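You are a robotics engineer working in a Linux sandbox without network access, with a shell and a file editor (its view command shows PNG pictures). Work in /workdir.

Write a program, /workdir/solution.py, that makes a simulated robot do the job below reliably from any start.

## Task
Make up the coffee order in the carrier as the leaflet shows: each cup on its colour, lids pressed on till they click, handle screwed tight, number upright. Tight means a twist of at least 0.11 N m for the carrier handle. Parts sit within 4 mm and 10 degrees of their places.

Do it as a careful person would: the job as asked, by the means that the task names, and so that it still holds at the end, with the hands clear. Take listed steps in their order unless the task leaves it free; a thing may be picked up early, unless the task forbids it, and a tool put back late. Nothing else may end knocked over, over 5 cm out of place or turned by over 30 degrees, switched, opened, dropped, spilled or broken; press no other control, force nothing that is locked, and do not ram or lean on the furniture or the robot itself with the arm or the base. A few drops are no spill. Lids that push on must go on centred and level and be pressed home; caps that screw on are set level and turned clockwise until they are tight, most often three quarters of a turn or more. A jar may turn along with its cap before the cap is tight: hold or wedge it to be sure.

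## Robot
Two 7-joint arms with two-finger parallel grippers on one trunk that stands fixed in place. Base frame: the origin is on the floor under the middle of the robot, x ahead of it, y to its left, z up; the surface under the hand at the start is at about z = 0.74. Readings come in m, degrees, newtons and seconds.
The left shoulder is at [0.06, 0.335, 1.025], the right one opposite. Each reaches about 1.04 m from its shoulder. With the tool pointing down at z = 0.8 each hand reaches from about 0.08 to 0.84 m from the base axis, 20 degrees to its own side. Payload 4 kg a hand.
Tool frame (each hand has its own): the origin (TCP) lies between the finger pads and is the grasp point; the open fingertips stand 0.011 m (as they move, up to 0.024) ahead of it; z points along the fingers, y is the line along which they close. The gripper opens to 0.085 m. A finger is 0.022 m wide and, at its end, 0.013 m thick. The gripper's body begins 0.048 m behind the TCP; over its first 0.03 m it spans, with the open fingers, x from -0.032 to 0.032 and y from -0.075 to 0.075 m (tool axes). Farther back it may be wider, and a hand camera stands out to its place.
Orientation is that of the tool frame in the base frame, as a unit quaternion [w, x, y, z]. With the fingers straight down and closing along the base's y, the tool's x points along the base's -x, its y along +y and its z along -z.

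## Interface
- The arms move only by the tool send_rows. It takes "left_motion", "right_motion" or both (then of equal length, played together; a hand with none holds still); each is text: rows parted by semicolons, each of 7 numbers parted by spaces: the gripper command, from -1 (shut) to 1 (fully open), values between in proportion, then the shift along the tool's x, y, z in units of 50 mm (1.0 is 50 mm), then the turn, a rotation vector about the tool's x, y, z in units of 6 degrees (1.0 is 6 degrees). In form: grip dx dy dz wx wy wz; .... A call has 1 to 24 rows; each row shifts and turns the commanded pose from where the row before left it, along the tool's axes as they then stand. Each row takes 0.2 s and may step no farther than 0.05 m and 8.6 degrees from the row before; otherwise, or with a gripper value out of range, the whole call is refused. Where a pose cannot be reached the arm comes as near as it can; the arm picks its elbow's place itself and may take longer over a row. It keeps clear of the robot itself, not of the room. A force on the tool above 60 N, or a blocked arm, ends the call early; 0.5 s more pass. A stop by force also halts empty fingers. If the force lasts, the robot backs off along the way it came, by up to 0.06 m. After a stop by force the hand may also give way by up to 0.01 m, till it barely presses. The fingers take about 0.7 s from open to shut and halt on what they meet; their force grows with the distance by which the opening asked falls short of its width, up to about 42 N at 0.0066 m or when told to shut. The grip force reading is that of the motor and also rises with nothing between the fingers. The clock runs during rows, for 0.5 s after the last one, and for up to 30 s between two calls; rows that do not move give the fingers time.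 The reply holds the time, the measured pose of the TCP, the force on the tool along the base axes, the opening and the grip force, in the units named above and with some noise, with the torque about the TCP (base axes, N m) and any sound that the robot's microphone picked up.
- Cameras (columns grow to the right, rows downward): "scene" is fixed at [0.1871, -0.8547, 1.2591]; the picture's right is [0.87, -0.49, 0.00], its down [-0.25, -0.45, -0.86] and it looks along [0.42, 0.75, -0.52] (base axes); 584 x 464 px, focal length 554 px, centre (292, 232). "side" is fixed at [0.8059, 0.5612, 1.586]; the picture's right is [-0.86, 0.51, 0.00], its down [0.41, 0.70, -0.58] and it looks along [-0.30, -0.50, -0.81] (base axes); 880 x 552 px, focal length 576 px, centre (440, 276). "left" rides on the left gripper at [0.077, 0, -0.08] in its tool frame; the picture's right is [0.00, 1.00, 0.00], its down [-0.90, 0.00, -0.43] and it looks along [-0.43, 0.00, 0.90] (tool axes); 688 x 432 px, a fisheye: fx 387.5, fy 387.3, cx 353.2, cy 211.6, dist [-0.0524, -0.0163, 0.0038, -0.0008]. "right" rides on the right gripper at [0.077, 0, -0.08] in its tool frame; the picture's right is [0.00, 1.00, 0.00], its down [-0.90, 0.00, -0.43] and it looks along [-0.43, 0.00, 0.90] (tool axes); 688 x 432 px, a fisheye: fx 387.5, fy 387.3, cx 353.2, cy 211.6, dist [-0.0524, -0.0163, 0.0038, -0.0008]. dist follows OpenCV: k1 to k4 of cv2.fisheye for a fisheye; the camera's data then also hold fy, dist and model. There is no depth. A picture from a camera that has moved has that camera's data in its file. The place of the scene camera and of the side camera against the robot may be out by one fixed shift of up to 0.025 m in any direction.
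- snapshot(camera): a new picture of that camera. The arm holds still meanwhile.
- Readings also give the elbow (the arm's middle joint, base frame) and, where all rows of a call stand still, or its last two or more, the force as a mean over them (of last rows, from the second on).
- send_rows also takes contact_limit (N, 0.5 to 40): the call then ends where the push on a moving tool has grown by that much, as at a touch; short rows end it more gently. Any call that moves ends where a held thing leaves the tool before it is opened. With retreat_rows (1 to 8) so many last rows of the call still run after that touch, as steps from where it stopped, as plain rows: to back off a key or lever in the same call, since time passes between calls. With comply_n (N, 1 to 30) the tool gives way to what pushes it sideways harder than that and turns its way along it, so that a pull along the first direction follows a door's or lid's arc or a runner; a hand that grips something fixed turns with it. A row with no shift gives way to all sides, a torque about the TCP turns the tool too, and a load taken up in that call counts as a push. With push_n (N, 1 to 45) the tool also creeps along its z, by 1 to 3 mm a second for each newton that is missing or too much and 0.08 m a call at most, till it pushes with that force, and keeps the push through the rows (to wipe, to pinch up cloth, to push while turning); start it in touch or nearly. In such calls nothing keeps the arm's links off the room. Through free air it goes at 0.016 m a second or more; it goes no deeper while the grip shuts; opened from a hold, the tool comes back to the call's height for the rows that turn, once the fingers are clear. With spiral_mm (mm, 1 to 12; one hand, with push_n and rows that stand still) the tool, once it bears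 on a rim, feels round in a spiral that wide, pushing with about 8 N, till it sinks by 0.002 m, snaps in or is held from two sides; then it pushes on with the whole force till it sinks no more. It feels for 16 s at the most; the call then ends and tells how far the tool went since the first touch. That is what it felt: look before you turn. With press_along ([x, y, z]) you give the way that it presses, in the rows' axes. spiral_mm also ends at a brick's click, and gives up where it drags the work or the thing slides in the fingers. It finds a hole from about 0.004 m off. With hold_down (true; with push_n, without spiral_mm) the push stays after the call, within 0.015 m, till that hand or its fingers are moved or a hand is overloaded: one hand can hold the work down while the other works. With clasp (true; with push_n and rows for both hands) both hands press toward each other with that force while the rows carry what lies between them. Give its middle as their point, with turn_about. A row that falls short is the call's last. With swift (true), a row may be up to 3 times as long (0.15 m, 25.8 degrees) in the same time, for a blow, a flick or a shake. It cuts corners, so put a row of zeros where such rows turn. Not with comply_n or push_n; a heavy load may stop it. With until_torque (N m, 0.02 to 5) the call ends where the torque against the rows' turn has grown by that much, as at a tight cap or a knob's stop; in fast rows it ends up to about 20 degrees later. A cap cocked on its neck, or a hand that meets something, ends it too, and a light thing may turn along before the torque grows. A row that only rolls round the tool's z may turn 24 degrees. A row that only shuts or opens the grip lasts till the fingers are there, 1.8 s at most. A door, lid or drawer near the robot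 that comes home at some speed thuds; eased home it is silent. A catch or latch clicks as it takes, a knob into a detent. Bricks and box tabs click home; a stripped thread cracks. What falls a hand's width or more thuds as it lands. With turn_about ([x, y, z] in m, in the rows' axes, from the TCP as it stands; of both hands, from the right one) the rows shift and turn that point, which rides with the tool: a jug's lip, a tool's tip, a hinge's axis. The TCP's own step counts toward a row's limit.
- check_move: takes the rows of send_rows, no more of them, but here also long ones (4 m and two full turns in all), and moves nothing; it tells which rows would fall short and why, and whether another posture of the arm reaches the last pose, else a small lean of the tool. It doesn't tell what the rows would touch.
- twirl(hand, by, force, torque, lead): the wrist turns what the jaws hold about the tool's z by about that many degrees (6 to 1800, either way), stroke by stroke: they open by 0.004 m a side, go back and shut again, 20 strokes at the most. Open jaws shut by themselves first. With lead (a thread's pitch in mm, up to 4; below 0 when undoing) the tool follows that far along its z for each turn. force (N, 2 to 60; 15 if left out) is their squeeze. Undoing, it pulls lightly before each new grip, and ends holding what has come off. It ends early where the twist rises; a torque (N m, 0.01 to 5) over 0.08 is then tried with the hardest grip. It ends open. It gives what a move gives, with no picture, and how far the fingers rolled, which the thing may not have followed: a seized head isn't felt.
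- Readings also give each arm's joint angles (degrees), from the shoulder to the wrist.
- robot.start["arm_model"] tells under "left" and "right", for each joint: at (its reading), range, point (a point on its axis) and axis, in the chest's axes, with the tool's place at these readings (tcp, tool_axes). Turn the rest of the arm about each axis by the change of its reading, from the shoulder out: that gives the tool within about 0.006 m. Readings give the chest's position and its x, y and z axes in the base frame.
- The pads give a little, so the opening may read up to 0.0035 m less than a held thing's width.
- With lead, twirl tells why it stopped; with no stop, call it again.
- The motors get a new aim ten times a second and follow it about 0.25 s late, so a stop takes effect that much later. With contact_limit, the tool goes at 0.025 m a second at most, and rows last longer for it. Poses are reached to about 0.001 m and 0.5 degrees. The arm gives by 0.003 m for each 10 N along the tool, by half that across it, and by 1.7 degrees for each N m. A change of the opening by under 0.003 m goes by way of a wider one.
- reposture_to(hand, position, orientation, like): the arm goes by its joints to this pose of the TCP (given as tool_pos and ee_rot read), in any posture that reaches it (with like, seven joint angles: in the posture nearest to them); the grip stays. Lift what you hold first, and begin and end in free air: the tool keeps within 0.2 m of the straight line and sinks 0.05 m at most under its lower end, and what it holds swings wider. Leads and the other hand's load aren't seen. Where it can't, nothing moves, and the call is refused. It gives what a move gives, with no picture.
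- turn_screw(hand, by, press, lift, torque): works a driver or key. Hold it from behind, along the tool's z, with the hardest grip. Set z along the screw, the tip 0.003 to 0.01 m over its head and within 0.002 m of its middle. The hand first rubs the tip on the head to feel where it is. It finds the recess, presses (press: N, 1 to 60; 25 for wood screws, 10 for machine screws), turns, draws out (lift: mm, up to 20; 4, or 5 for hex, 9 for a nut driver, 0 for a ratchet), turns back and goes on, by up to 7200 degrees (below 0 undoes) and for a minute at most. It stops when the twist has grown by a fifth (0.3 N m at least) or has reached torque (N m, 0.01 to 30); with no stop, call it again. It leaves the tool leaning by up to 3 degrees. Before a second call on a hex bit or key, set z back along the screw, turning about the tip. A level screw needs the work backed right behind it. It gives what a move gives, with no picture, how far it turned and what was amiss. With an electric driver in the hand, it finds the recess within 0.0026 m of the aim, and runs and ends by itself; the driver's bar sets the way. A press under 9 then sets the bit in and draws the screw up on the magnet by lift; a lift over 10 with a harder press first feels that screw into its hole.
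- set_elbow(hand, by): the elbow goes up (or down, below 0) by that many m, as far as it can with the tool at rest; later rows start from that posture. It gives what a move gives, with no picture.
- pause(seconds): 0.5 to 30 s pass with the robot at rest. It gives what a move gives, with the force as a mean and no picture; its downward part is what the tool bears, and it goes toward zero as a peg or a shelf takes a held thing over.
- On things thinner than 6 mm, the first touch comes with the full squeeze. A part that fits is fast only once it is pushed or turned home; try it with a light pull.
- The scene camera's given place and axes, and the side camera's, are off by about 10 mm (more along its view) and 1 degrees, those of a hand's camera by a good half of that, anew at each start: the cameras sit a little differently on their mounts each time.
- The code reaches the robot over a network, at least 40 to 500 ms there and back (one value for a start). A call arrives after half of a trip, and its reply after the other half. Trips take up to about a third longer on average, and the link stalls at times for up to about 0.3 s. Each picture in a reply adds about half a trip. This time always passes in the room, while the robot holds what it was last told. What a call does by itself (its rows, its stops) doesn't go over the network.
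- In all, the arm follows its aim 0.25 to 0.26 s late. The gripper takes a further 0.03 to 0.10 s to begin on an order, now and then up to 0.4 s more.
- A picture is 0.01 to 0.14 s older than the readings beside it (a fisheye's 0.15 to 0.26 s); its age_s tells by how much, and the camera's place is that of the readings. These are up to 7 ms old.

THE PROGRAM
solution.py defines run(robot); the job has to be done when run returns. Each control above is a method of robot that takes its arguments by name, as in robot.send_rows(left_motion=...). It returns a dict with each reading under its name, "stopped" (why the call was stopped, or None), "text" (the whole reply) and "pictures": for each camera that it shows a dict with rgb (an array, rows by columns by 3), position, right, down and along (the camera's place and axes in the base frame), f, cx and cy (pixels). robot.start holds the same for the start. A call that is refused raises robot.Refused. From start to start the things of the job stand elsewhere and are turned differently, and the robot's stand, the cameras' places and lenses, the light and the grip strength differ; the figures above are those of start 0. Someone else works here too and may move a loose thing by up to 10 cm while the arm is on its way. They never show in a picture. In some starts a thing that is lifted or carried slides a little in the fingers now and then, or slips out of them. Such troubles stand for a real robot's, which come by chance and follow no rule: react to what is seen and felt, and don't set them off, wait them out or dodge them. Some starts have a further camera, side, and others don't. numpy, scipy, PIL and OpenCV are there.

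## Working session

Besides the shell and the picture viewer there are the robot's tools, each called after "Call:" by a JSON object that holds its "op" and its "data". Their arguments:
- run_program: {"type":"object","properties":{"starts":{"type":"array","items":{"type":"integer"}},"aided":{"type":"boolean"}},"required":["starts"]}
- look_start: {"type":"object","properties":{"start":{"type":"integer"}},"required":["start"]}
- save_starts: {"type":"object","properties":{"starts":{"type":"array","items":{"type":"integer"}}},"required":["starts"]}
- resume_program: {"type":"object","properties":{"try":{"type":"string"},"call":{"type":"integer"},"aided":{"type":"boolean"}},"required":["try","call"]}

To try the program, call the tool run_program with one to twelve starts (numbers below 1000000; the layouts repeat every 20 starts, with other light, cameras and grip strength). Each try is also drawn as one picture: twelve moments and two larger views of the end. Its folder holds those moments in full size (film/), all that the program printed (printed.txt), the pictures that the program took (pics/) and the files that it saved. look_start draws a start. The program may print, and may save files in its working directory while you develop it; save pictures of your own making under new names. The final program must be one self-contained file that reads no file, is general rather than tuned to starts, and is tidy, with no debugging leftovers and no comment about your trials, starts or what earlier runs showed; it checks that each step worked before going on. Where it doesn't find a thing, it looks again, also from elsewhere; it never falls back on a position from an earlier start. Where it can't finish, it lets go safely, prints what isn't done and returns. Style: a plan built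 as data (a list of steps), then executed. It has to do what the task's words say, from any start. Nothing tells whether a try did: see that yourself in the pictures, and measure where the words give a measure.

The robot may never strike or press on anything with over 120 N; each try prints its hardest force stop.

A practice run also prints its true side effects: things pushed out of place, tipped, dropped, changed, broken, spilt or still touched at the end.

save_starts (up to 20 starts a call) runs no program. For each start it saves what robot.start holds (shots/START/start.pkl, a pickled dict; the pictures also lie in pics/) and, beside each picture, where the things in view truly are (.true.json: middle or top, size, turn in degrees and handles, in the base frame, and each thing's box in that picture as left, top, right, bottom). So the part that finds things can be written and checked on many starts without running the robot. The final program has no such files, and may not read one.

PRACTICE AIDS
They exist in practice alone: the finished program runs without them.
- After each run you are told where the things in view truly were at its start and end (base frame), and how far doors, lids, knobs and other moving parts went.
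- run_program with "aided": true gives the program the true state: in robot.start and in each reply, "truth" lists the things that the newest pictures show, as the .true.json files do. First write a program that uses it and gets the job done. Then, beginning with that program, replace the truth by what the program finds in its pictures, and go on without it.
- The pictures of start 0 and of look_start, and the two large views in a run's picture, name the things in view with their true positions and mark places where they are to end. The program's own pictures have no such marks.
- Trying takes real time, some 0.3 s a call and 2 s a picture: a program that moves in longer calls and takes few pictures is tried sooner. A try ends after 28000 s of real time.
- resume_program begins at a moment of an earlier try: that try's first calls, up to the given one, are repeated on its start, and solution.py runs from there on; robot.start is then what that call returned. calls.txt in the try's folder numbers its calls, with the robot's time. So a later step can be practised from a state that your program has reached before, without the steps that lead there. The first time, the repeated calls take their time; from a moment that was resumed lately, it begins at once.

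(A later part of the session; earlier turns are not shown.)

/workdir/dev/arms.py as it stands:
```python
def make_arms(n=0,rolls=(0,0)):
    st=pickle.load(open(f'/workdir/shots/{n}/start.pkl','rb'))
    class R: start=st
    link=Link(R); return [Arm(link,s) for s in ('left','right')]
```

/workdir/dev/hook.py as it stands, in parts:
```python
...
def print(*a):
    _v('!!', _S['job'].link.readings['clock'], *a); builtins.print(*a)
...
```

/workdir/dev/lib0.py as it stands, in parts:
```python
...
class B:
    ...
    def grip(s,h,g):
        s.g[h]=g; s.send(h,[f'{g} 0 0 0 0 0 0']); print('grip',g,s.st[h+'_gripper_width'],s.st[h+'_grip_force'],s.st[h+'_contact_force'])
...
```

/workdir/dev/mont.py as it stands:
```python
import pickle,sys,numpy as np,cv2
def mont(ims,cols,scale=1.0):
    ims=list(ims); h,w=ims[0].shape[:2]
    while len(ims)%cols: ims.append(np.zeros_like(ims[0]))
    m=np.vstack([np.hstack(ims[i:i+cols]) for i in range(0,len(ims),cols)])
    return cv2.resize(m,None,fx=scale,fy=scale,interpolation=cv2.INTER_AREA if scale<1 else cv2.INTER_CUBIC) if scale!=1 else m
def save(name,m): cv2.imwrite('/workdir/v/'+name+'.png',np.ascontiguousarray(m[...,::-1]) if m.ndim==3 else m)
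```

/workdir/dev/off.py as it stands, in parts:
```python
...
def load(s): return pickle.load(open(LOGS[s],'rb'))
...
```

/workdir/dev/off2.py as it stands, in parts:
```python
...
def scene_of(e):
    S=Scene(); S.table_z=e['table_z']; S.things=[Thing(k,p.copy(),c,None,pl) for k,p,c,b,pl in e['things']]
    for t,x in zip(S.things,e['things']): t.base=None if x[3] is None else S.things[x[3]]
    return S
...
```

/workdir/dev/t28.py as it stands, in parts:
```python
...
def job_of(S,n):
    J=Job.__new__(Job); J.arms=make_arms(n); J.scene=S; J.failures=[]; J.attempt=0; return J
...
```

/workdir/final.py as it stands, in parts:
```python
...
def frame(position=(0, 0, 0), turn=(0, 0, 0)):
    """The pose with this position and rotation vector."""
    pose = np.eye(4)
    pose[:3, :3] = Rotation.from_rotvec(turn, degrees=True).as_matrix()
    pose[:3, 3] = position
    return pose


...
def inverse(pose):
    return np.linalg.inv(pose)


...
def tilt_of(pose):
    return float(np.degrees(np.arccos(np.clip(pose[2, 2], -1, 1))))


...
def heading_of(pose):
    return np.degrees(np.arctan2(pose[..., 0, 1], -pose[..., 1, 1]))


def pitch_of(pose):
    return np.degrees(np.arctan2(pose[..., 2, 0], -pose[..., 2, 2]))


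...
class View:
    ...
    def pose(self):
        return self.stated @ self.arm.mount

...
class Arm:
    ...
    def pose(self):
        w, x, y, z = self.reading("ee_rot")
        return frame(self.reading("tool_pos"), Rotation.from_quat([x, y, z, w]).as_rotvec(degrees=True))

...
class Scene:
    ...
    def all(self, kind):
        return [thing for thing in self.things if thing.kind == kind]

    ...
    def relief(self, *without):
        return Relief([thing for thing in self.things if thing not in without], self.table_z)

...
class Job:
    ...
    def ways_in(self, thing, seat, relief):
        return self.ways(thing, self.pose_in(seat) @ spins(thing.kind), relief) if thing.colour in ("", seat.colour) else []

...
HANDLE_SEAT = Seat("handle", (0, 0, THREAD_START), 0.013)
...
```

Call:
{"op": "run_program", "data": {"starts": [1015,1016,1017,1018,1019,1020,1021,1022,1023,1024], "aided": false}}

```text
start 1015: the program ran to its end; ended at 887 s after 488 calls; force stops 0; side effects: none; picture: runs/032_start1015/film.png
truly, at the start (base frame, m): cup carrier middle [0.577, -0.083, 0.754], turned -90.0 degrees; red espresso cup middle [0.661, 0.128, 0.771], turned 78.0 degrees; green espresso cup middle [0.803, 0.102, 0.771], turned -101.0 degrees; blue espresso cup middle [0.501, 0.383, 0.771], turned 138.0 degrees; yellow espresso cup middle [0.79, -0.005, 0.771], turned 173.0 degrees; milk portion middle [0.751, -0.127, 0.753], turned -71.0 degrees; wrapped biscuit middle [0.744, -0.366, 0.784], turned -95.0 degrees; milk portion middle [0.69, 0.287, 0.753], turned -68.0 degrees; wrapped biscuit middle [0.738, -0.431, 0.784], turned -95.0 degrees; number tag middle [0.751, -0.295, 0.784], turned -95.0 degrees; espresso lid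 middle [0.51, -0.32, 0.748], turned -179.0 degrees; espresso lid middle [0.518, -0.414, 0.748], turned 67.0 degrees; espresso lid middle [0.646, -0.255, 0.748], turned -89.0 degrees; espresso lid middle [0.635, -0.484, 0.748], turned -50.0 degrees; carrier handle middle [0.591, -0.321, 0.797], turned 132.0 degrees; wooden caddy middle [0.747, -0.337, 0.755], turned -95.0 degrees
truly, at the end (base frame, m): cup carrier middle [0.582, -0.078, 0.754], turned -90.0 degrees; red espresso cup middle [0.64, -0.004, 0.776], turned 68.0 degrees; green espresso cup middle [0.64, -0.153, 0.776], turned -120.0 degrees; blue espresso cup middle [0.554, -0.004, 0.776], turned 138.0 degrees; yellow espresso cup middle [0.552, -0.152, 0.776], turned 171.0 degrees; milk portion middle [0.654, -0.078, 0.758], turned 34.0 degrees; wrapped biscuit middle [0.497, -0.003, 0.775], turned -91.0 degrees; milk portion middle [0.54, -0.077, 0.758], turned -108.0 degrees; wrapped biscuit middle [0.495, -0.15, 0.775], turned -90.0 degrees; number tag middle [0.494, -0.077, 0.775], turned -90.0 degrees; espresso lid middle [0.64, -0.004, 0.81], turned -101.0 degrees; espresso lid middle [0.64, -0.153, 0.81], turned 138.0 degrees; espresso lid middle [0.554, -0.004, 0.81], turned -74.0 degrees; espresso lid middle [0.552, -0.152, 0.81], turned -13.0 degrees; carrier handle middle [0.597, -0.078, 0.809], turned 160.0 degrees; hazelnut syrup bottle middle [0.6, 0.8, 0.812], turned -90.0 degrees
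The order is made up.

start 1016: the program ran to its end; ended at 866 s after 467 calls; force stops 0; side effects: none; picture: runs/032_start1016/film.png
truly, at the start (base frame, m): cup carrier middle [0.459, -0.026, 0.754], turned -93.0 degrees; red espresso cup middle [0.667, 0.026, 0.771], turned 124.0 degrees; green espresso cup middle [0.475, 0.191, 0.771], turned -41.0 degrees; blue espresso cup middle [0.619, 0.15, 0.771], turned -2.0 degrees; yellow espresso cup middle [0.545, 0.308, 0.771], turned -27.0 degrees; milk portion middle [0.608, 0.412, 0.753], turned -21.0 degrees; wrapped biscuit middle [0.642, -0.28, 0.784], turned -82.0 degrees; milk portion middle [0.654, 0.22, 0.753], turned 112.0 degrees; wrapped biscuit middle [0.652, -0.344, 0.784], turned -82.0 degrees; number tag middle [0.632, -0.209, 0.784], turned -82.0 degrees; espresso lid middle [0.5, -0.272, 0.748], turned -86.0 degrees; espresso lid middle [0.413, -0.435, 0.748], turned 48.0 degrees; espresso lid middle [0.53, -0.435, 0.748], turned -109.0 degrees; espresso lid middle [0.749, -0.351, 0.748], turned -172.0 degrees; carrier handle middle [0.438, -0.232, 0.797], turned 166.0 degrees; wooden caddy middle [0.638, -0.25, 0.755], turned -82.0 degrees
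truly, at the end (base frame, m): cup carrier middle [0.459, -0.029, 0.754], turned -93.0 degrees; red espresso cup middle [0.521, 0.041, 0.776], turned 92.0 degrees; green espresso cup middle [0.515, -0.107, 0.776], turned -23.0 degrees; blue espresso cup middle [0.434, 0.046, 0.776], turned -55.0 degrees; yellow espresso cup middle [0.427, -0.103, 0.776], turned -29.0 degrees; milk portion middle [0.533, -0.033, 0.758], turned -59.0 degrees; wrapped biscuit middle [0.371, -0.099, 0.775], turned -93.0 degrees; milk portion middle [0.416, -0.027, 0.758], turned 60.0 degrees; wrapped biscuit middle [0.378, 0.048, 0.775], turned -93.0 degrees; number tag middle [0.373, -0.026, 0.775], turned -93.0 degrees; espresso lid middle [0.434, 0.046, 0.81], turned 1.0 degrees; espresso lid middle [0.427, -0.103, 0.81], turned 93.0 degrees; espresso lid middle [0.521, 0.041, 0.81], turned -12.0 degrees; espresso lid middle [0.515, -0.107, 0.81], turned -75.0 degrees; carrier handle middle [0.474, -0.03, 0.809], turned -174.0 degrees; hazelnut syrup bottle middle [0.5, 0.85, 0.812], turned -90.0 degrees
The order is made up.

start 1017: the program ran to its end; ended at 833 s after 444 calls; force stops 0; side effects: none; picture: runs/032_start1017/film.png
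truly, at the start (base frame, m): cup carrier middle [0.535, -0.135, 0.754], turned -86.0 degrees; red espresso cup middle [0.574, 0.155, 0.771], turned 7.0 degrees; green espresso cup middle [0.706, -0.133, 0.771], turned 125.0 degrees; blue espresso cup middle [0.753, 0.26, 0.771], turned -57.0 degrees; yellow espresso cup middle [0.688, 0.165, 0.771], turned 74.0 degrees; milk portion middle [0.643, 0.024, 0.753], turned -1.0 degrees; wrapped biscuit middle [0.68, -0.4, 0.784], turned -90.0 degrees; milk portion middle [0.598, 0.251, 0.753], turned -40.0 degrees; wrapped biscuit middle [0.68, -0.465, 0.784], turned -90.0 degrees; number tag middle [0.68, -0.328, 0.784], turned -90.0 degrees; espresso lid middle [0.559, -0.378, 0.748], turned 72.0 degrees; espresso lid middle [0.462, -0.484, 0.748], turned 77.0 degrees; espresso lid middle [0.825, -0.447, 0.748], turned 90.0 degrees; espresso lid middle [0.582, -0.49, 0.748], turned 140.0 degrees; carrier handle middle [0.758, -0.298, 0.797], turned -169.0 degrees; wooden caddy middle [0.68, -0.37, 0.755], turned -90.0 degrees
truly, at the end (base frame, m): cup carrier middle [0.537, -0.133, 0.754], turned -85.0 degrees; red espresso cup middle [0.59, -0.056, 0.776], turned 22.0 degrees; green espresso cup middle [0.602, -0.202, 0.776], turned 91.0 degrees; blue espresso cup middle [0.502, -0.062, 0.776], turned -116.0 degrees; yellow espresso cup middle [0.513, -0.21, 0.776], turned 70.0 degrees; milk portion middle [0.61, -0.126, 0.758], turned 34.0 degrees; wrapped biscuit middle [0.446, -0.066, 0.775], turned -85.0 degrees; milk portion middle [0.493, -0.136, 0.758], turned -76.0 degrees; wrapped biscuit middle [0.458, -0.215, 0.775], turned -85.0 degrees; number tag middle [0.451, -0.14, 0.775], turned -85.0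 degrees; espresso lid middle [0.59, -0.056, 0.81], turned 146.0 degrees; espresso lid middle [0.502, -0.062, 0.81], turned 174.0 degrees; espresso lid middle [0.602, -0.202, 0.81], turned -174.0 degrees; espresso lid middle [0.513, -0.21, 0.81], turned 135.0 degrees; carrier handle middle [0.552, -0.132, 0.809], turned -144.0 degrees; hazelnut syrup bottle middle [0.55, 0.75, 0.812], turned -90.0 degrees
The order is made up.

start 1018: the program ran to its end; ended at 857 s after 439 calls; force stops 0; side effects: none; picture: runs/032_start1018/film.png
truly, at the start (base frame, m): cup carrier middle [0.545, 0.058, 0.754], turned -89.0 degrees; red espresso cup middle [0.596, 0.305, 0.771], turned 81.0 degrees; green espresso cup middle [0.707, 0.231, 0.771], turned -95.0 degrees; blue espresso cup middle [0.422, 0.327, 0.771], turned -11.0 degrees; yellow espresso cup middle [0.547, 0.455, 0.771], turned 148.0 degrees; milk portion middle [0.694, 0.019, 0.753], turned 24.0 degrees; wrapped biscuit middle [0.76, -0.213, 0.784], turned -85.0 degrees; milk portion middle [0.692, 0.376, 0.753], turned 99.0 degrees; wrapped biscuit middle [0.766, -0.277, 0.784], turned -85.0 degrees; number tag middle [0.753, -0.141, 0.784], turned -85.0 degrees; espresso lid middle [0.448, -0.242, 0.748], turned 73.0 degrees; espresso lid middle [0.514, -0.435, 0.748], turned 88.0 degrees; espresso lid middle [0.607, -0.156, 0.748], turned -122.0 degrees; espresso lid middle [0.571, -0.341, 0.748], turned 31.0 degrees; carrier handle middle [0.505, -0.348, 0.797], turned -179.0 degrees; wooden caddy middle [0.757, -0.183, 0.755], turned -85.0 degrees
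truly, at the end (base frame, m): cup carrier middle [0.545, 0.058, 0.754], turned -89.0 degrees; red espresso cup middle [0.603, 0.132, 0.776], turned 32.0 degrees; green espresso cup middle [0.604, -0.015, 0.776], turned -123.0 degrees; blue espresso cup middle [0.515, 0.131, 0.776], turned -71.0 degrees; yellow espresso cup middle [0.516, -0.017, 0.776], turned 58.0 degrees; milk portion middle [0.501, 0.058, 0.758], turned -16.0 degrees; wrapped biscuit middle [0.46, -0.018, 0.775], turned -89.0 degrees; milk portion middle [0.617, 0.059, 0.758], turned 71.0 degrees; wrapped biscuit middle [0.459, 0.13, 0.775], turned -89.0 degrees; number tag middle [0.459, 0.056, 0.775], turned -90.0 degrees; espresso lid middle [0.515, 0.131, 0.81], turned 154.0 degrees; espresso lid middle [0.516, -0.017, 0.81], turned 178.0 degrees; espresso lid middle [0.603, 0.132, 0.81], turned -92.0 degrees; espresso lid middle [0.604, -0.015, 0.81], turned 102.0 degrees; carrier handle middle [0.56, 0.058, 0.809], turned -128.0 degrees
The order is made up.

start 1019: the program ran to its end; ended at 789 s after 417 calls; force stops 0; side effects: none; picture: runs/032_start1019/film.png
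truly, at the start (base frame, m): cup carrier middle [0.417, 0.099, 0.754], turned -12.0 degrees; red espresso cup middle [0.353, 0.328, 0.771], turned 131.0 degrees; green espresso cup middle [0.631, 0.471, 0.771], turned -45.0 degrees; blue espresso cup middle [0.453, 0.435, 0.771], turned 147.0 degrees; yellow espresso cup middle [0.518, 0.294, 0.771], turned 79.0 degrees; milk portion middle [0.629, 0.086, 0.753], turned -138.0 degrees; wrapped biscuit middle [0.58, -0.2, 0.784], turned -90.0 degrees; milk portion middle [0.588, 0.369, 0.753], turned -177.0 degrees; wrapped biscuit middle [0.58, -0.265, 0.784], turned -90.0 degrees; number tag middle [0.58, -0.128, 0.784], turned -90.0 degrees; espresso lid middle [0.45, -0.166, 0.748], turned -104.0 degrees; espresso lid middle [0.381, -0.371, 0.748], turned 154.0 degrees; espresso lid middle [0.731, -0.232, 0.748], turned -103.0 degrees; espresso lid middle [0.464, -0.27, 0.748], turned 105.0 degrees; carrier handle middle [0.595, -0.009, 0.797], turned 11.0 degrees; wooden caddy middle [0.58, -0.17, 0.755], turned -90.0 degrees
truly, at the end (base frame, m): cup carrier middle [0.419, 0.101, 0.754], turned -13.0 degrees; red espresso cup middle [0.36, 0.174, 0.776], turned 99.0 degrees; green espresso cup middle [0.504, 0.143, 0.776], turned -118.0 degrees; blue espresso cup middle [0.341, 0.089, 0.776], turned 124.0 degrees; yellow espresso cup middle [0.484, 0.056, 0.776], turned 56.0 degrees; milk portion middle [0.409, 0.059, 0.758], turned 159.0 degrees; wrapped biscuit middle [0.328, 0.034, 0.775], turned -13.0 degrees; milk portion middle [0.435, 0.173, 0.758], turned 160.0 degrees; wrapped biscuit middle [0.473, 0.002, 0.775], turned -12.0 degrees; number tag middle [0.4, 0.017, 0.775], turned -13.0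 degrees; espresso lid middle [0.484, 0.056, 0.81], turned -128.0 degrees; espresso lid middle [0.504, 0.143, 0.81], turned -160.0 degrees; espresso lid middle [0.341, 0.089, 0.81], turned -55.0 degrees; espresso lid middle [0.36, 0.174, 0.81], turned -158.0 degrees; carrier handle middle [0.422, 0.116, 0.809], turned 35.0 degrees
The order is made up.

start 1020: the program ran to its end; ended at 851 s after 480 calls; force stops 0; side effects: none; picture: runs/032_start1020/film.png
truly, at the start (base frame, m): cup carrier middle [0.506, -0.026, 0.754], turned 103.0 degrees; red espresso cup middle [0.428, 0.201, 0.771], turned -167.0 degrees; green espresso cup middle [0.576, 0.294, 0.771], turned -146.0 degrees; blue espresso cup middle [0.458, 0.308, 0.771], turned -167.0 degrees; yellow espresso cup middle [0.723, 0.374, 0.771], turned -81.0 degrees; milk portion middle [0.508, 0.207, 0.753], turned -25.0 degrees; wrapped biscuit middle [0.685, -0.218, 0.784], turned -90.0 degrees; milk portion middle [0.854, 0.284, 0.753], turned -169.0 degrees; wrapped biscuit middle [0.685, -0.283, 0.784], turned -90.0 degrees; number tag middle [0.685, -0.146, 0.784], turned -90.0 degrees; espresso lid middle [0.445, -0.465, 0.748], turned 127.0 degrees; espresso lid middle [0.741, -0.444, 0.748], turned 50.0 degrees; espresso lid middle [0.439, -0.279, 0.748], turned 72.0 degrees; espresso lid middle [0.616, -0.409, 0.748], turned -145.0 degrees; carrier handle middle [0.513, -0.255, 0.797], turned 66.0 degrees; wooden caddy middle [0.685, -0.188, 0.755], turned -90.0 degrees
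truly, at the end (base frame, m): cup carrier middle [0.509, -0.02, 0.754], turned 103.0 degrees; red espresso cup middle [0.467, -0.105, 0.776], turned 136.0 degrees; green espresso cup middle [0.436, 0.039, 0.776], turned 176.0 degrees; blue espresso cup middle [0.553, -0.086, 0.776], turned -174.0 degrees; yellow espresso cup middle [0.521, 0.06, 0.776], turned -78.0 degrees; milk portion middle [0.551, -0.01, 0.758], turned -22.0 degrees; wrapped biscuit middle [0.609, -0.074, 0.775], turned 103.0 degrees; milk portion middle [0.438, -0.036, 0.758], turned 154.0 degrees; wrapped biscuit middle [0.575, 0.072, 0.775], turned 103.0 degrees; number tag middle [0.592, -0.001, 0.775], turned 103.0 degrees; espresso lid middle [0.467, -0.105, 0.81], turned -140.0 degrees; espresso lid middle [0.436, 0.039, 0.81], turned 103.0 degrees; espresso lid middle [0.553, -0.086, 0.81], turned 135.0 degrees; espresso lid middle [0.521, 0.06, 0.81], turned -62.0 degrees; carrier handle middle [0.494, -0.023, 0.809], turned 94.0 degrees
The order is made up.

start 1021: the program ran to its end; ended at 861 s after 500 calls; force stops 0; side effects: none; picture: runs/032_start1021/film.png
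truly, at the start (base frame, m): cup carrier middle [0.599, -0.07, 0.754], turned -90.0 degrees; red espresso cup middle [0.774, -0.06, 0.771], turned 60.0 degrees; green espresso cup middle [0.53, 0.102, 0.771], turned 179.0 degrees; blue espresso cup middle [0.607, 0.251, 0.771], turned 130.0 degrees; yellow espresso cup middle [0.824, 0.334, 0.771], turned -82.0 degrees; milk portion middle [0.727, 0.106, 0.753], turned -20.0 degrees; wrapped biscuit middle [0.758, -0.347, 0.784], turned -90.0 degrees; milk portion middle [0.798, 0.06, 0.753], turned 103.0 degrees; wrapped biscuit middle [0.758, -0.412, 0.784], turned -90.0 degrees; number tag middle [0.758, -0.275, 0.784], turned -90.0 degrees; espresso lid middle [0.467, -0.246, 0.748], turned 108.0 degrees; espresso lid middle [0.669, -0.434, 0.748], turned -17.0 degrees; espresso lid middle [0.593, -0.323, 0.748], turned -84.0 degrees; espresso lid middle [0.485, -0.358, 0.748], turned 28.0 degrees; carrier handle middle [0.648, -0.237, 0.797], turned -111.0 degrees; wooden caddy middle [0.758, -0.317, 0.755], turned -90.0 degrees
truly, at the end (base frame, m): cup carrier middle [0.602, -0.069, 0.754], turned -90.0 degrees; red espresso cup middle [0.661, 0.006, 0.776], turned 60.0 degrees; green espresso cup middle [0.661, -0.143, 0.776], turned 149.0 degrees; blue espresso cup middle [0.573, 0.006, 0.776], turned 140.0 degrees; yellow espresso cup middle [0.572, -0.143, 0.776], turned -62.0 degrees; milk portion middle [0.558, -0.068, 0.758], turned -20.0 degrees; wrapped biscuit middle [0.515, 0.006, 0.775], turned -90.0 degrees; milk portion middle [0.674, -0.068, 0.758], turned 173.0 degrees; wrapped biscuit middle [0.517, -0.142, 0.775], turned -91.0 degrees; number tag middle [0.517, -0.068, 0.775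], turned -90.0 degrees; espresso lid middle [0.661, -0.143, 0.81], turned 158.0 degrees; espresso lid middle [0.661, 0.006, 0.81], turned 23.0 degrees; espresso lid middle [0.573, 0.006, 0.81], turned -14.0 degrees; espresso lid middle [0.572, -0.143, 0.81], turned 97.0 degrees; carrier handle middle [0.617, -0.069, 0.809], turned -87.0 degrees
put in the milk portions: a milk had to be set aside first
The order is made up.

start 1022: the program ran to its end; ended at 618 s after 270 calls; force stops 0; side effects: none; picture: runs/032_start1022/film.png
truly, at the start (base frame, m): cup carrier middle [0.576, 0.034, 0.754], turned -81.0 degrees; red espresso cup middle [0.383, 0.04, 0.771], turned 92.0 degrees; green espresso cup middle [0.585, 0.332, 0.771], turned 12.0 degrees; blue espresso cup middle [0.394, 0.136, 0.771], turned 62.0 degrees; yellow espresso cup middle [0.438, 0.305, 0.771], turned 35.0 degrees; milk portion middle [0.664, 0.223, 0.753], turned -48.0 degrees; wrapped biscuit middle [0.65, -0.381, 0.786], turned -98.0 degrees; milk portion middle [0.408, 0.397, 0.753], turned 76.0 degrees; wrapped biscuit middle [0.639, -0.443, 0.784], turned -97.0 degrees; number tag middle [0.656, -0.305, 0.784], turned -97.0 degrees; espresso lid middle [0.46, -0.162, 0.748], turned -52.0 degrees; espresso lid middle [0.399, -0.435, 0.748], turned 62.0 degrees; espresso lid middle [0.511, -0.506, 0.748], turned 156.0 degrees; espresso lid middle [0.518, -0.383, 0.748], turned 71.0 degrees; carrier handle middle [0.602, -0.361, 0.77], turned 50.0 degrees; wooden caddy middle [0.65, -0.348, 0.755], turned -97.0 degrees
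truly, at the end (base frame, m): cup carrier middle [0.576, 0.034, 0.754], turned -81.0 degrees; red espresso cup middle [0.383, 0.04, 0.771], turned 92.0 degrees; green espresso cup middle [0.585, 0.332, 0.771], turned 12.0 degrees; blue espresso cup middle [0.394, 0.136, 0.771], turned 62.0 degrees; yellow espresso cup middle [0.438, 0.305, 0.771], turned 35.0 degrees; milk portion middle [0.664, 0.223, 0.753], turned -48.0 degrees; wrapped biscuit middle [0.651, -0.379, 0.784], turned -97.0 degrees; milk portion middle [0.408, 0.397, 0.753], turned 76.0 degrees; wrapped biscuit middle [0.639, -0.443, 0.784], turned -97.0 degrees; number tag middle [0.655, -0.305, 0.784], turned -97.0 degrees; espresso lid middle [0.46, -0.162, 0.748], turned -52.0 degrees; espresso lid middle [0.399, -0.435, 0.748], turned 62.0 degrees; espresso lid middle [0.511, -0.506, 0.748], turned 156.0 degrees; espresso lid middle [0.518, -0.383, 0.748], turned 71.0 degrees; carrier handle middle [0.802, -0.39, 0.756], turned 131.0 degrees; hazelnut syrup bottle middle [0.5, 0.8, 0.812], turned -90.0 degrees
set the handle on its thread: a handle had to be set aside first
set the handle on its thread: a handle had to be set aside first
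set the handle on its thread: a handle had to be set aside first
set the handle on its thread: a handle had to be set aside first
set the handle on its thread: a handle had to be set aside first
set the handle on its thread: a handle had to be set aside first
set the handle on its thread: a handle had to be set aside first
set the handle on its thread: a handle had to be set aside first
set the handle on its thread: a handle had to be set aside first
set the handle on its thread: a handle had to be set aside first
Not done: set the handle on its thread; screw the handle tight; put in the milk portions; put each cup on its colour; press the lids on; put in the biscuits; put in the number tag; check the finished order.

start 1023: the program ran to its end; ended at 857 s after 460 calls; force stops 0; side effects: none; picture: runs/032_start1023/film.png
truly, at the start (base frame, m): cup carrier middle [0.549, -0.12, 0.754], turned -90.0 degrees; red espresso cup middle [0.518, 0.312, 0.771], turned -68.0 degrees; green espresso cup middle [0.613, 0.318, 0.771], turned -15.0 degrees; blue espresso cup middle [0.662, 0.13, 0.771], turned 87.0 degrees; yellow espresso cup middle [0.751, -0.192, 0.771], turned -109.0 degrees; milk portion middle [0.784, 0.241, 0.753], turned 3.0 degrees; wrapped biscuit middle [0.672, -0.414, 0.784], turned -91.0 degrees; milk portion middle [0.514, 0.055, 0.753], turned 106.0 degrees; wrapped biscuit middle [0.671, -0.479, 0.784], turned -91.0 degrees; number tag middle [0.673, -0.342, 0.784], turned -91.0 degrees; espresso lid middle [0.423, -0.3, 0.748], turned -56.0 degrees; espresso lid middle [0.513, -0.454, 0.748], turned 94.0 degrees; espresso lid middle [0.828, -0.416, 0.748], turned 40.0 degrees; espresso lid middle [0.549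, -0.575, 0.748], turned -169.0 degrees; carrier handle middle [0.525, -0.367, 0.797], turned -41.0 degrees; wooden caddy middle [0.673, -0.384, 0.755], turned -91.0 degrees
truly, at the end (base frame, m): cup carrier middle [0.55, -0.123, 0.754], turned -90.0 degrees; red espresso cup middle [0.61, -0.05, 0.776], turned -59.0 degrees; green espresso cup middle [0.609, -0.197, 0.776], turned -57.0 degrees; blue espresso cup middle [0.521, -0.049, 0.776], turned 64.0 degrees; yellow espresso cup middle [0.52, -0.197, 0.776], turned -109.0 degrees; milk portion middle [0.507, -0.122, 0.758], turned -37.0 degrees; wrapped biscuit middle [0.465, -0.047, 0.775], turned -90.0 degrees; milk portion middle [0.622, -0.123, 0.758], turned 86.0 degrees; wrapped biscuit middle [0.465, -0.197, 0.775], turned -90.0 degrees; number tag middle [0.465, -0.123, 0.775], turned -90.0 degrees; espresso lid middle [0.52, -0.197, 0.81], turned -36.0 degrees; espresso lid middle [0.609, -0.197, 0.81], turned 163.0 degrees; espresso lid middle [0.521, -0.049, 0.81], turned 69.0 degrees; espresso lid middle [0.61, -0.05, 0.81], turned -80.0 degrees; carrier handle middle [0.565, -0.123, 0.809], turned -5.0 degrees; hazelnut syrup bottle middle [0.55, 0.75, 0.812], turned -90.0 degrees
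The order is made up.

start 1024: the program ran to its end; ended at 925 s after 526 calls; force stops 0; side effects: none; picture: runs/032_start1024/film.png
truly, at the start (base frame, m): cup carrier middle [0.372, 0.12, 0.754], turned -90.0 degrees; red espresso cup middle [0.308, 0.353, 0.771], turned 36.0 degrees; green espresso cup middle [0.594, 0.363, 0.771], turned 141.0 degrees; blue espresso cup middle [0.413, 0.333, 0.771], turned -15.0 degrees; yellow espresso cup middle [0.332, 0.537, 0.771], turned -171.0 degrees; milk portion middle [0.717, 0.335, 0.753], turned 132.0 degrees; wrapped biscuit middle [0.606, -0.091, 0.784], turned -90.0 degrees; milk portion middle [0.581, 0.278, 0.753], turned 142.0 degrees; wrapped biscuit middle [0.607, -0.156, 0.784], turned -90.0 degrees; number tag middle [0.606, -0.019, 0.784], turned -90.0 degrees; espresso lid middle [0.354, -0.059, 0.748], turned 168.0 degrees; espresso lid middle [0.247, -0.209, 0.748], turned 50.0 degrees; espresso lid middle [0.504, -0.33, 0.748], turned -29.0 degrees; espresso lid middle [0.456, -0.189, 0.748], turned -4.0 degrees; carrier handle middle [0.59, 0.188, 0.797], turned -156.0 degrees; wooden caddy middle [0.606, -0.061, 0.755], turned -90.0 degrees
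truly, at the end (base frame, m): cup carrier middle [0.375, 0.121, 0.754], turned -90.0 degrees; red espresso cup middle [0.434, 0.196, 0.776], turned 44.0 degrees; green espresso cup middle [0.434, 0.048, 0.776], turned 93.0 degrees; blue espresso cup middle [0.346, 0.196, 0.776], turned -35.0 degrees; yellow espresso cup middle [0.346, 0.046, 0.776], turned 59.0 degrees; milk portion middle [0.448, 0.121, 0.758], turned 85.0 degrees; wrapped biscuit middle [0.291, 0.194, 0.775], turned -90.0 degrees; milk portion middle [0.332, 0.122, 0.758], turned 145.0 degrees; wrapped biscuit middle [0.29, 0.048, 0.775], turned -91.0 degrees; number tag middle [0.289, 0.121, 0.775], turned -90.0 degrees; espresso lid middle [0.346, 0.196, 0.81], turned -122.0 degrees; espresso lid middle [0.434, 0.048, 0.81], turned 53.0 degrees; espresso lid middle [0.346, 0.046, 0.81], turned -19.0 degrees; espresso lid middle [0.434, 0.196, 0.81], turned 76.0 degrees; carrier handle middle [0.39, 0.121, 0.809], turned -169.0 degrees
put in the milk portions: the left hand did not arrive: stopped in row 20 (left hand): the held thing left the tool; the commanded pose is now the measured one
put in the milk portions: the milk has been moved
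press the lids on: the left hand did not arrive: stopped in row 14 (left hand): the held thing left the tool; the commanded pose is now the measured one
The order is made up.
```

View /workdir/runs/032_start1022/film.png

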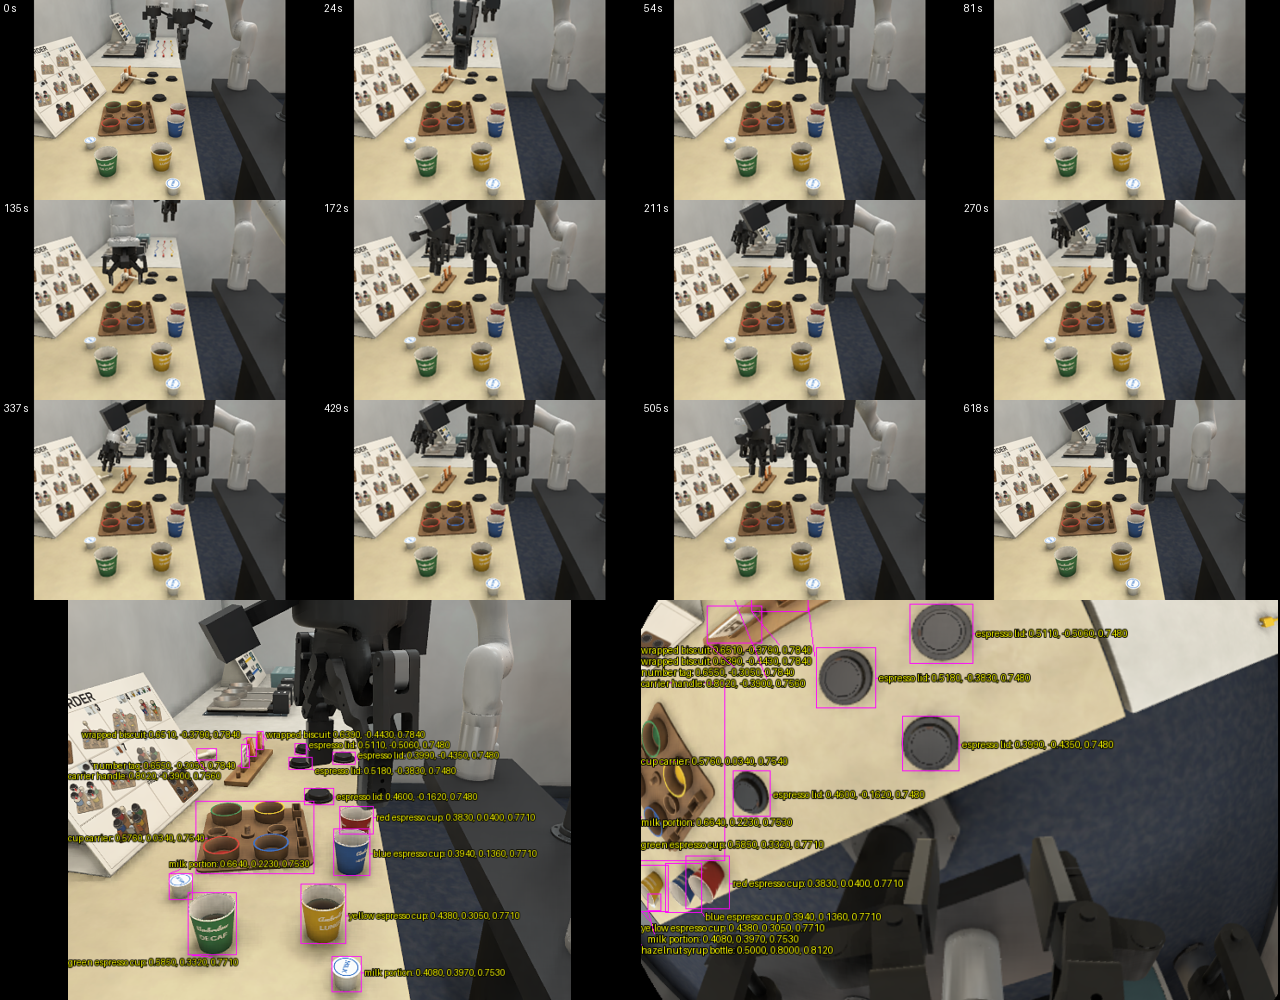

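```bash
cd /workdir; cp solution.py dev/sol_032.py; ls runs/032_start1022 runs/032_start1022/pics | head -80; cut -c1-150 runs/032_start1022/calls.txt | sed -n 45,100p; awk '/stock/,/look 24 /' runs/031_start142/verbose.txt | cut -c1-200
```

```text
runs/032_start1022:
calls.txt
film
film.png
pics
printed.txt
solution.py

runs/032_start1022/pics:
000_left.json
000_left.png
000_right.json
000_right.png
000_scene.json
000_scene.png
000_side.json
000_side.png
008_left.json
008_left.png
011_left.json
011_left.png
015_left.json
015_left.png
019_left.json
019_left.png
025_right.json
025_right.png
028_right.json
028_right.png
032_right.json
032_right.png
035_right.json
035_right.png
039_right.json
039_right.png
043_right.json
043_right.png
046_right.json
046_right.png
050_right.json
050_right.png
060_left.json
060_left.png
064_left.json
064_left.png
067_left.json
067_left.png
071_left.json
071_left.png
078_right.json
078_right.png
080_right.json
080_right.png
084_right.json
084_right.png
095_right.json
095_right.png
098_right.json
098_right.png
102_right.json
102_right.png
104_right.json
104_right.png
108_right.json
108_right.png
119_right.json
119_right.png
123_right.json
123_right.png
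127_right.json
127_right.png
129_right.json
129_right.png
132_right.json
132_right.png
142_right.json
142_right.png
146_right.json
146_right.png
150_right.json
45 83.7 s check_move
46 89.3 s send_rows
47 90.4 s send_rows
48 90.7 s snapshot
49 91.5 s check_move
50 95.1 s send_rows
51 95.4 s snapshot
52 96.2 s check_move
53 100.0 s send_rows
54 100.3 s snapshot
55 101.0 s check_move
56 104.6 s send_rows
57 104.9 s snapshot
58 135.3 s check_move
59 139.3 s send_rows
60 139.8 s check_move
61 144.8 s send_rows
62 145.2 s snapshot
63 147.8 s send_rows
64 148.1 s snapshot
65 151.4 s send_rows
66 153.3 s send_rows
67 153.6 s snapshot
68 154.6 s check_move
69 158.8 s send_rows
70 161.4 s send_rows
71 162.7 s send_rows
72 164.3 s send_rows
73 165.7 s send_rows
74 166.6 s check_move
75 172.0 s send_rows
76 172.2 s snapshot
77 173.8 s check_move
78 177.4 s send_rows
79 177.7 s snapshot
80 188.6 s check_move
81 193.2 s send_rows
82 193.5 s snapshot
83 195.9 s send_rows
84 196.2 s snapshot
85 199.3 s send_rows
86 201.2 s send_rows
87 201.5 s snapshot
88 202.3 s check_move
89 204.5 s send_rows
90 207.1 s send_rows
91 208.3 s send_rows
92 209.8 s send_rows
93 211.2 s send_rows
94 212.1 s check_move
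95 217.7 s send_rows
96 218.9 s send_rows
97 219.2 s snapshot
98 221.1 s check_move
99 224.7 s send_rows
100 225.0 s snapshot
  stock True 0.7391 carrier[0.576 0.034 0.754] leaflet[ 0.855 -0.04   0.872] caddy[ 0.652 -0.347  0.756] tag[ 0.657 -0.305  0.783] biscuit[ 0.648 -0.377  0.783] biscuit[ 0.641 -0.442  0.783] lid[ 0.46
handle ->  (0, 0, 0.017) right p-16 score -3.2 114.0
  look 16 right 151.2 [ 0.59  -0.365  0.908] h18 p-17 [-4 48 -8 59 10 87 13]
     track handle True [0.7] by [-2.2 -0.8  0.5] err [-0.8  1.4 -0.6] tilt 71.7/71
  look 17 right 154.0 [ 0.589 -0.364  0.811] h19 p-17 [-4 55 -7 66 11 75 13]
     track handle True [0.82] by [ 0.2 -0.1 -0. ] err [-0.6  1.3 -0.6] tilt 71.8/71
    gripped 0.0126 14.2
  look 18 right 158.6 [ 0.588 -0.365  0.779] h19 p-17 [-4 57 -7 67 11 72 12]
  look 19 right 167.3 [0.596 0.025 0.851] h120 p55 [ -5  82 -65  45  11  78  95]
     track_held handle None ['slide 0.3 x-0.3 t2.4', 0.7] by [-0.2  1.7 -0.1] err [-0.1  0.5 -0.3] tilt 2.9/2
     track carrier True [0.81] by [0.3 1.6 0. ] err [ 0.5  1.9 -0.4] tilt 0.0/0 yaw -0.1
    > send_rows 175.1 ['stopped in row 3 (right hand): ']
  look 20 right 176.6 [0.597 0.026 0.85 ] h119 p58 [ -6  84 -67  45  10  78  96]
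     track_held handle None ['slide 2.8 x-2.8 t0.6', 0.67] by [-0.8  2.  -0.4] err [ 0.2  1.1 -0.6] tilt 0.5/1
     track carrier True [0.82] by [-0.1 -0.   0. ] err [ 0.4  1.9 -0.4] tilt 0.0/0 yaw -0.1
    > send_rows 184.9 ['stopped in row 6 (right hand): ']
    lowered [ 0.8 -1.4  0.7] 184.9
  look 21 right 187.7 [0.6   0.024 0.837] h119 p58 [ -5  85 -66  43  10  78  97]
     track carrier True [0.62] by [-0.1  0.9  0. ] err [-0.7  3.8 -0.4] tilt 0.0/0 yaw -0.7
     track handle True [0.68] by [-0.1  0.1  0. ] err [-0.2  1.6 -1.4] tilt 0.0/0
  look 22 right 193.5 [0.59  0.038 0.909] h170 p0 [ 19  60 -49  46  41  85 116]
     track carrier True [0.77] by [ 1.6 -2.1  0. ] err [ 1.   1.7 -0.4] tilt 0.0/0 yaw -0.0
     track handle True [0.79] by [-0.5  1.2  0. ] err [ 0.9  0.8 -1.4] tilt 0.0/0
  look 23 right 196.3 [0.594 0.036 0.907] h170 p0 [ 19  60 -49  46  41  85 117]
     track carrier True [0.87] by [0.2 0.2 0. ] err [ 1.2  1.8 -0.4] tilt 0.0/0 yaw 0.0
     track handle True [0.79] by [-0.  0.  0.] err [ 1.1  1.1 -1.4] tilt 0.0/0
    gripped 0.0377 17.8
    twist 0.040 roll 6 [-2.8, -4.5, 8.5] [0.592  0.0361 0.8722]
    twist 0.000 roll -103 [-2.7, -1.0, 9.7] [0.5927 0.0379 0.8712]
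    twist 0.020 roll -130 [-1.6, -0.8, 7.4] [0.5932 0.0377 0.871 ]
  look 24 right 219.5 [0.594 0.036 0.899] h-99 p0 [  37   54    8   47   -6   78 -130]
```

```bash
cd /workdir && cat dev/off2.py; cat dev/t33.py; cat dev/t36.py; ls runs | tr '\n' ' '
```

```text
import pickle,glob,sys,time,json
sys.path.insert(0,'/workdir/dev')
from mont import *
exec(compile(open('/workdir/final.py').read(),'final.py','exec'))
exec(open('/workdir/dev/truthworld.py').read())
np.set_printoptions(precision=3,suppress=True,linewidth=180)
class FA:
    def __init__(s,pose=None,width=None): s.mount=np.eye(4); s.calibrated=False; s.pose=pose; s.width=width
_SH={}; _KEEP=[]
def load(run): _SH.clear(); return pickle.load(open(glob.glob(f'/workdir/runs/{run}/log.pkl')[0],'rb'))
def mkview(e,mount=None,L=None):
    a=FA(e['tool'],e['width']); a.mount=e['mount']; a.calibrated=e['calibrated']
    v=View(e['pic'],a,[a,FA(*e['other'])])
    if L is not None:
        if (id(L),e['side']) not in _SH: _SH[id(L),e['side']]=table_shade([mkview(x) for x in L[:8] if x['side']==e['side']]); _KEEP[:]=[L]
        a.table_shade=_SH[id(L),e['side']]
    if L is not None: a.mount=[x for x in L if x['side']==e['side']][-1]['mount']; a.calibrated=True
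    return v
def scene_of(e):
    S=Scene(); S.table_z=e['table_z']; S.things=[Thing(k,p.copy(),c,None,pl) for k,p,c,b,pl in e['things']]
    for t,x in zip(S.things,e['things']): t.base=None if x[3] is None else S.things[x[3]]
    return S
def draw(view,group,others,half=70,zoom=3,col=(255,0,255)):
    I=np.eye(4); ed=edges_of(group,I,view,[o for o in others if o not in group]); tr=traced(ed,I,2.0) if len(ed.points) else None
    o=view.pixels(group[0].middle)-half; M=np.array([[zoom,0,-o[0]*zoom],[0,zoom,-o[1]*zoom]])
    im=cv2.warpAffine(np.uint8(view.rgb*(0.6+0.4*view.clear[...,None])),M,(int(round(2*half*zoom)),)*2,flags=cv2.INTER_CUBIC)
    for p in view.pixels(ed.points): cv2.circle(im,np.int32((p-o)*zoom*16).tolist(),20,col,-1,cv2.LINE_AA,4)
    if tr:
        for p,m in zip(view.pixels(tr.points),misses([tr],I)):
            if abs(m)<1.2: cv2.circle(im,np.int32((p-o)*zoom*16).tolist(),20,(0,255,0),-1,cv2.LINE_AA,4)
    return im
PAL={0:(40,40,60),TABLE:(225,215,170),WHITE:(255,255,255),BLACK:(0,0,0),BROWN:(150,100,50),COFFEE:(80,40,20),ORANGE:(255,140,0),RED:(255,0,0),GREEN:(0,180,0),BLUE:(0,0,255),YELLOW:(255,255,0)}
def painted(v):
    im=np.zeros(v.rgb.shape,np.uint8)
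    for k,c in PAL.items(): im[v.paints==k]=c
    return im
_fit=fit; SUP=[]
def fit(group,*a,**k):
    r=_fit(group,*a,**k); SUP.append(round(r.support,2)); return r
__name__='x'
exec(open('/workdir/dev/t28.py').read())
for run,ns,xy,step in (('027_start103',[43],(0.57,-0.41),7),('027_start103',[43,44],(0.57,-0.41),7),('027_start105',[67],(0.66,-0.1),7),('027_start105',[67,68,69],(0.66,-0.1),7),('027_start105',[61,62],(0.57,-0.2),7),('027_start103',[165],(0.56,-0.27),8),('027_start105',[126,127],(0.6,-0.15),8)):
    L=load(run); e=L[ns[-1]]; vs=[mkview(L[n],L=L) for n in ns]; S=scene_of(e); th=S.things[e['errand']]; SUP.clear()
    if step==8:
        for b in S.all('biscuit'):
            if not b.seat: b.pose=upright(0.9,0.5,0.74)
    ok=S.find_again(th,vs,around(frame((*xy,0)))); print(run,ns,ok,th.name,th.middle,round(tilt_of(th.pose)),th.pose[2,:3],SUP,[ (t['centre'],t['tilt']) for t in e['truth'] if th.kind in t['name']])
    if ok: plan(job_of(S,int(run[-3:])%20),th,PLAN[step].seats[-1:])
__name__='x'
exec(open('/workdir/dev/t28.py').read())
L=load('028_start112'); S=scene_of(L[38]); th=[b for b in S.all('biscuit') if not b.seat][0]; print(th.pose,th.middle); relief=S.relief(th); J=job_of(S,12)
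spots=S.clear_spots(th); print(len(spots))
for pitch in (0,20,-20,35,-35):
    g=END_GRIP; takes=off_the_table(levelled(th.pose@spins('biscuit')@grasp(g,pitch)),g,S.table_z); print(pitch,pitch_of(takes).round(),heading_of(takes).round(),relief.room(takes,g.opening),[a.posture(takes)[0].round() for a in J.arms])
print([(t.name,t.middle) for t in S.things])
plan(J,th,PLAN[7].seats[-1:])
002_start0 003_start0 004_start0 005_start0 006_start0 007_start0 008_start0 008_start9 009_start101 009_start104 009_start110 009_start112 009_start115 009_start119 010_start0 011_start0 012_start0 012_start112 013_start112 014_start102 014_start104 014_start112 015_start101 015_start102 015_start115 015_start119 016_start101 016_start102 016_start103 016_start105 017_start106 017_start107 017_start108 017_start109 017_start111 021_start107 021_start110 021_start113 021_start114 022_start100 022_start116 022_start117 022_start118 023_start110 023_start114 024_start110 024_start114 025_start120 025_start121 025_start122 025_start123 025_start124 025_start125 025_start126 025_start127 026_start121 026_start126 027_start103 027_start105 027_start108 028_start103 028_start105 028_start111 028_start112 029_start112 030_start104 030_start106 030_start109 030_start115 031_start128 031_start129 031_start130 031_start131 031_start132 031_start133 031_start134 031_start142 032_start1015 032_start1016 032_start1017 032_start1018 032_start1019 032_start1020 032_start1021 032_start1022 032_start1023 032_start1024 
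```

```bash
cd /workdir && cat dev/t28.py; cat > dev/t40.py <<'EOF'
__name__='x'
exec(open('/workdir/dev/t28.py').read())
for run in ('031_start142','025_start122','016_start102'):
    try: L=load(run); S=scene_of(L[16])
    except Exception as ex: print(run,ex); continue
    th=S.all('handle')[0]; J=job_of(S,2); print(run,th.middle,tilt_of(th.pose))
    for w in J.ways_in(th,HANDLE_SEAT,S.relief(th)): print('  ',w.arm.side,w.grip.pinch,round(w.score,1),round(float(pitch_of(w.take))),round(float(heading_of(w.take))))
    p0=th.pose.copy(); rng=np.random.default_rng(0); n=0; out=[]
    for i in range(20):
        ax=frame(th.middle); th.pose=ax@frame(rng.normal(size=3)*(0.002,0.002,0.001),rng.normal(size=3)*(2,2,2))@inverse(ax)@p0
        ws=J.ways_in(th,HANDLE_SEAT,S.relief(th)); out.append((round(tilt_of(th.pose)),len(ws))); th.pose=p0
    print(out)
EOF
python dev/t40.py
```

```text
exec(open('/workdir/dev/off2.py').read()); exec(open('/workdir/dev/arms.py').read())
def job_of(S,n):
    J=Job.__new__(Job); J.arms=make_arms(n); J.scene=S; J.failures=[]; J.attempt=0; return J
def plan(J,th,seats):
    for k in range(4):
        t0=time.time(); w=[x for s in seats for x in J.ways_in(th,s,J.scene.relief(th))]
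        if w: b=max(w,key=lambda x:x.score); print('   direct',b.arm.side,round(b.score,1),round(float(pitch_of(b.take)))); return
        try: e=J.detour(th,seats)
        except Trouble as t: print('   ',t,round(time.time()-t0)); return
        b=e.transfer; print('   detour',b.arm.side,round(b.score,1),round(float(pitch_of(b.take))),b.rest[:3,3],round(tilt_of(b.rest)),round(time.time()-t0),'s'); th.pose=b.rest
        if th.kind=='milk' and tilt_of(th.pose)>95: y=np.degrees(np.arctan2(th.pose[1,2],th.pose[0,2]))+90; th.pose=upright(*th.pose[:2,3],0,y)@resting('milk',J.scene.table_z,80).pose
if __name__=='__main__':
    L=load('025_start121'); S=scene_of(L[-1]); th=[t for t in S.all('milk') if t.pose[1,3]>0.08][0]; plan(job_of(S,1),th,[PLAN[4].seats[0]])
    L=load('025_start126')
    for n in (42,):
        e=L[n]; v=mkview(e,L=L); S=scene_of(L[41]); th=S.things[e['errand']]; SUP.clear()
        ok=S.find_again(th,[v],around(frame((0.43,0.08,0)))); print(n,ok,th.middle,tilt_of(th.pose),SUP)
        if n==42: keep=S,th
        m=Thing('milk',S.carrier.pose@upright(0,-MILK_WELL_Y,FLOOR_Z)); print('   empty well',S.track(m,[v]),presence(m,v,S.things))
    plan(job_of(keep[0],6),keep[1],[PLAN[4].seats[0]])
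    for run,n,step in (('024_start110',31,7),('024_start110',42,8),('024_start114',22,7),('024_start114',33,7),('024_start114',64,8)):
        L=load(run); e=L[n]; v=mkview(e,L=L); S=scene_of(L[min(n+1,len(L)-1)] if n in(31,42) else e); th=S.things[e['errand']]
        ok=n in(31,42) or S.find_again(th,[v],around(th.pose,reach=0.25)); print(run,n,ok,th.name,th.middle,round(tilt_of(th.pose))); plan(job_of(S,int(run[-3:])%20),th,PLAN[step].seats[-1:])
031_start142 [ 0.603 -0.359  0.769] 71.44547306799963
   right 0.038 -3.8 -16 18
   right 0.038 -5.4 16 -162
[(70, 0), (71, 2), (71, 6), (69, 4), (71, 0), (72, 4), (68, 4), (74, 2), (72, 2), (69, 6), (72, 2), (73, 2), (71, 0), (71, 4), (69, 6), (72, 4), (73, 0), (71, 0), (71, 6), (73, 0)]
025_start122 [ 0.602 -0.361  0.77 ] 71.49142330492084
   right 0.038 -3.8 -16 18
   right 0.038 -5.4 16 -162
[(70, 2), (71, 4), (71, 4), (69, 4), (71, 0), (72, 4), (68, 6), (74, 2), (72, 4), (69, 4), (72, 2), (73, 4), (71, 2), (71, 4), (69, 8), (72, 4), (73, 0), (71, 0), (71, 6), (73, 0)]
016_start102 list index out of range
```

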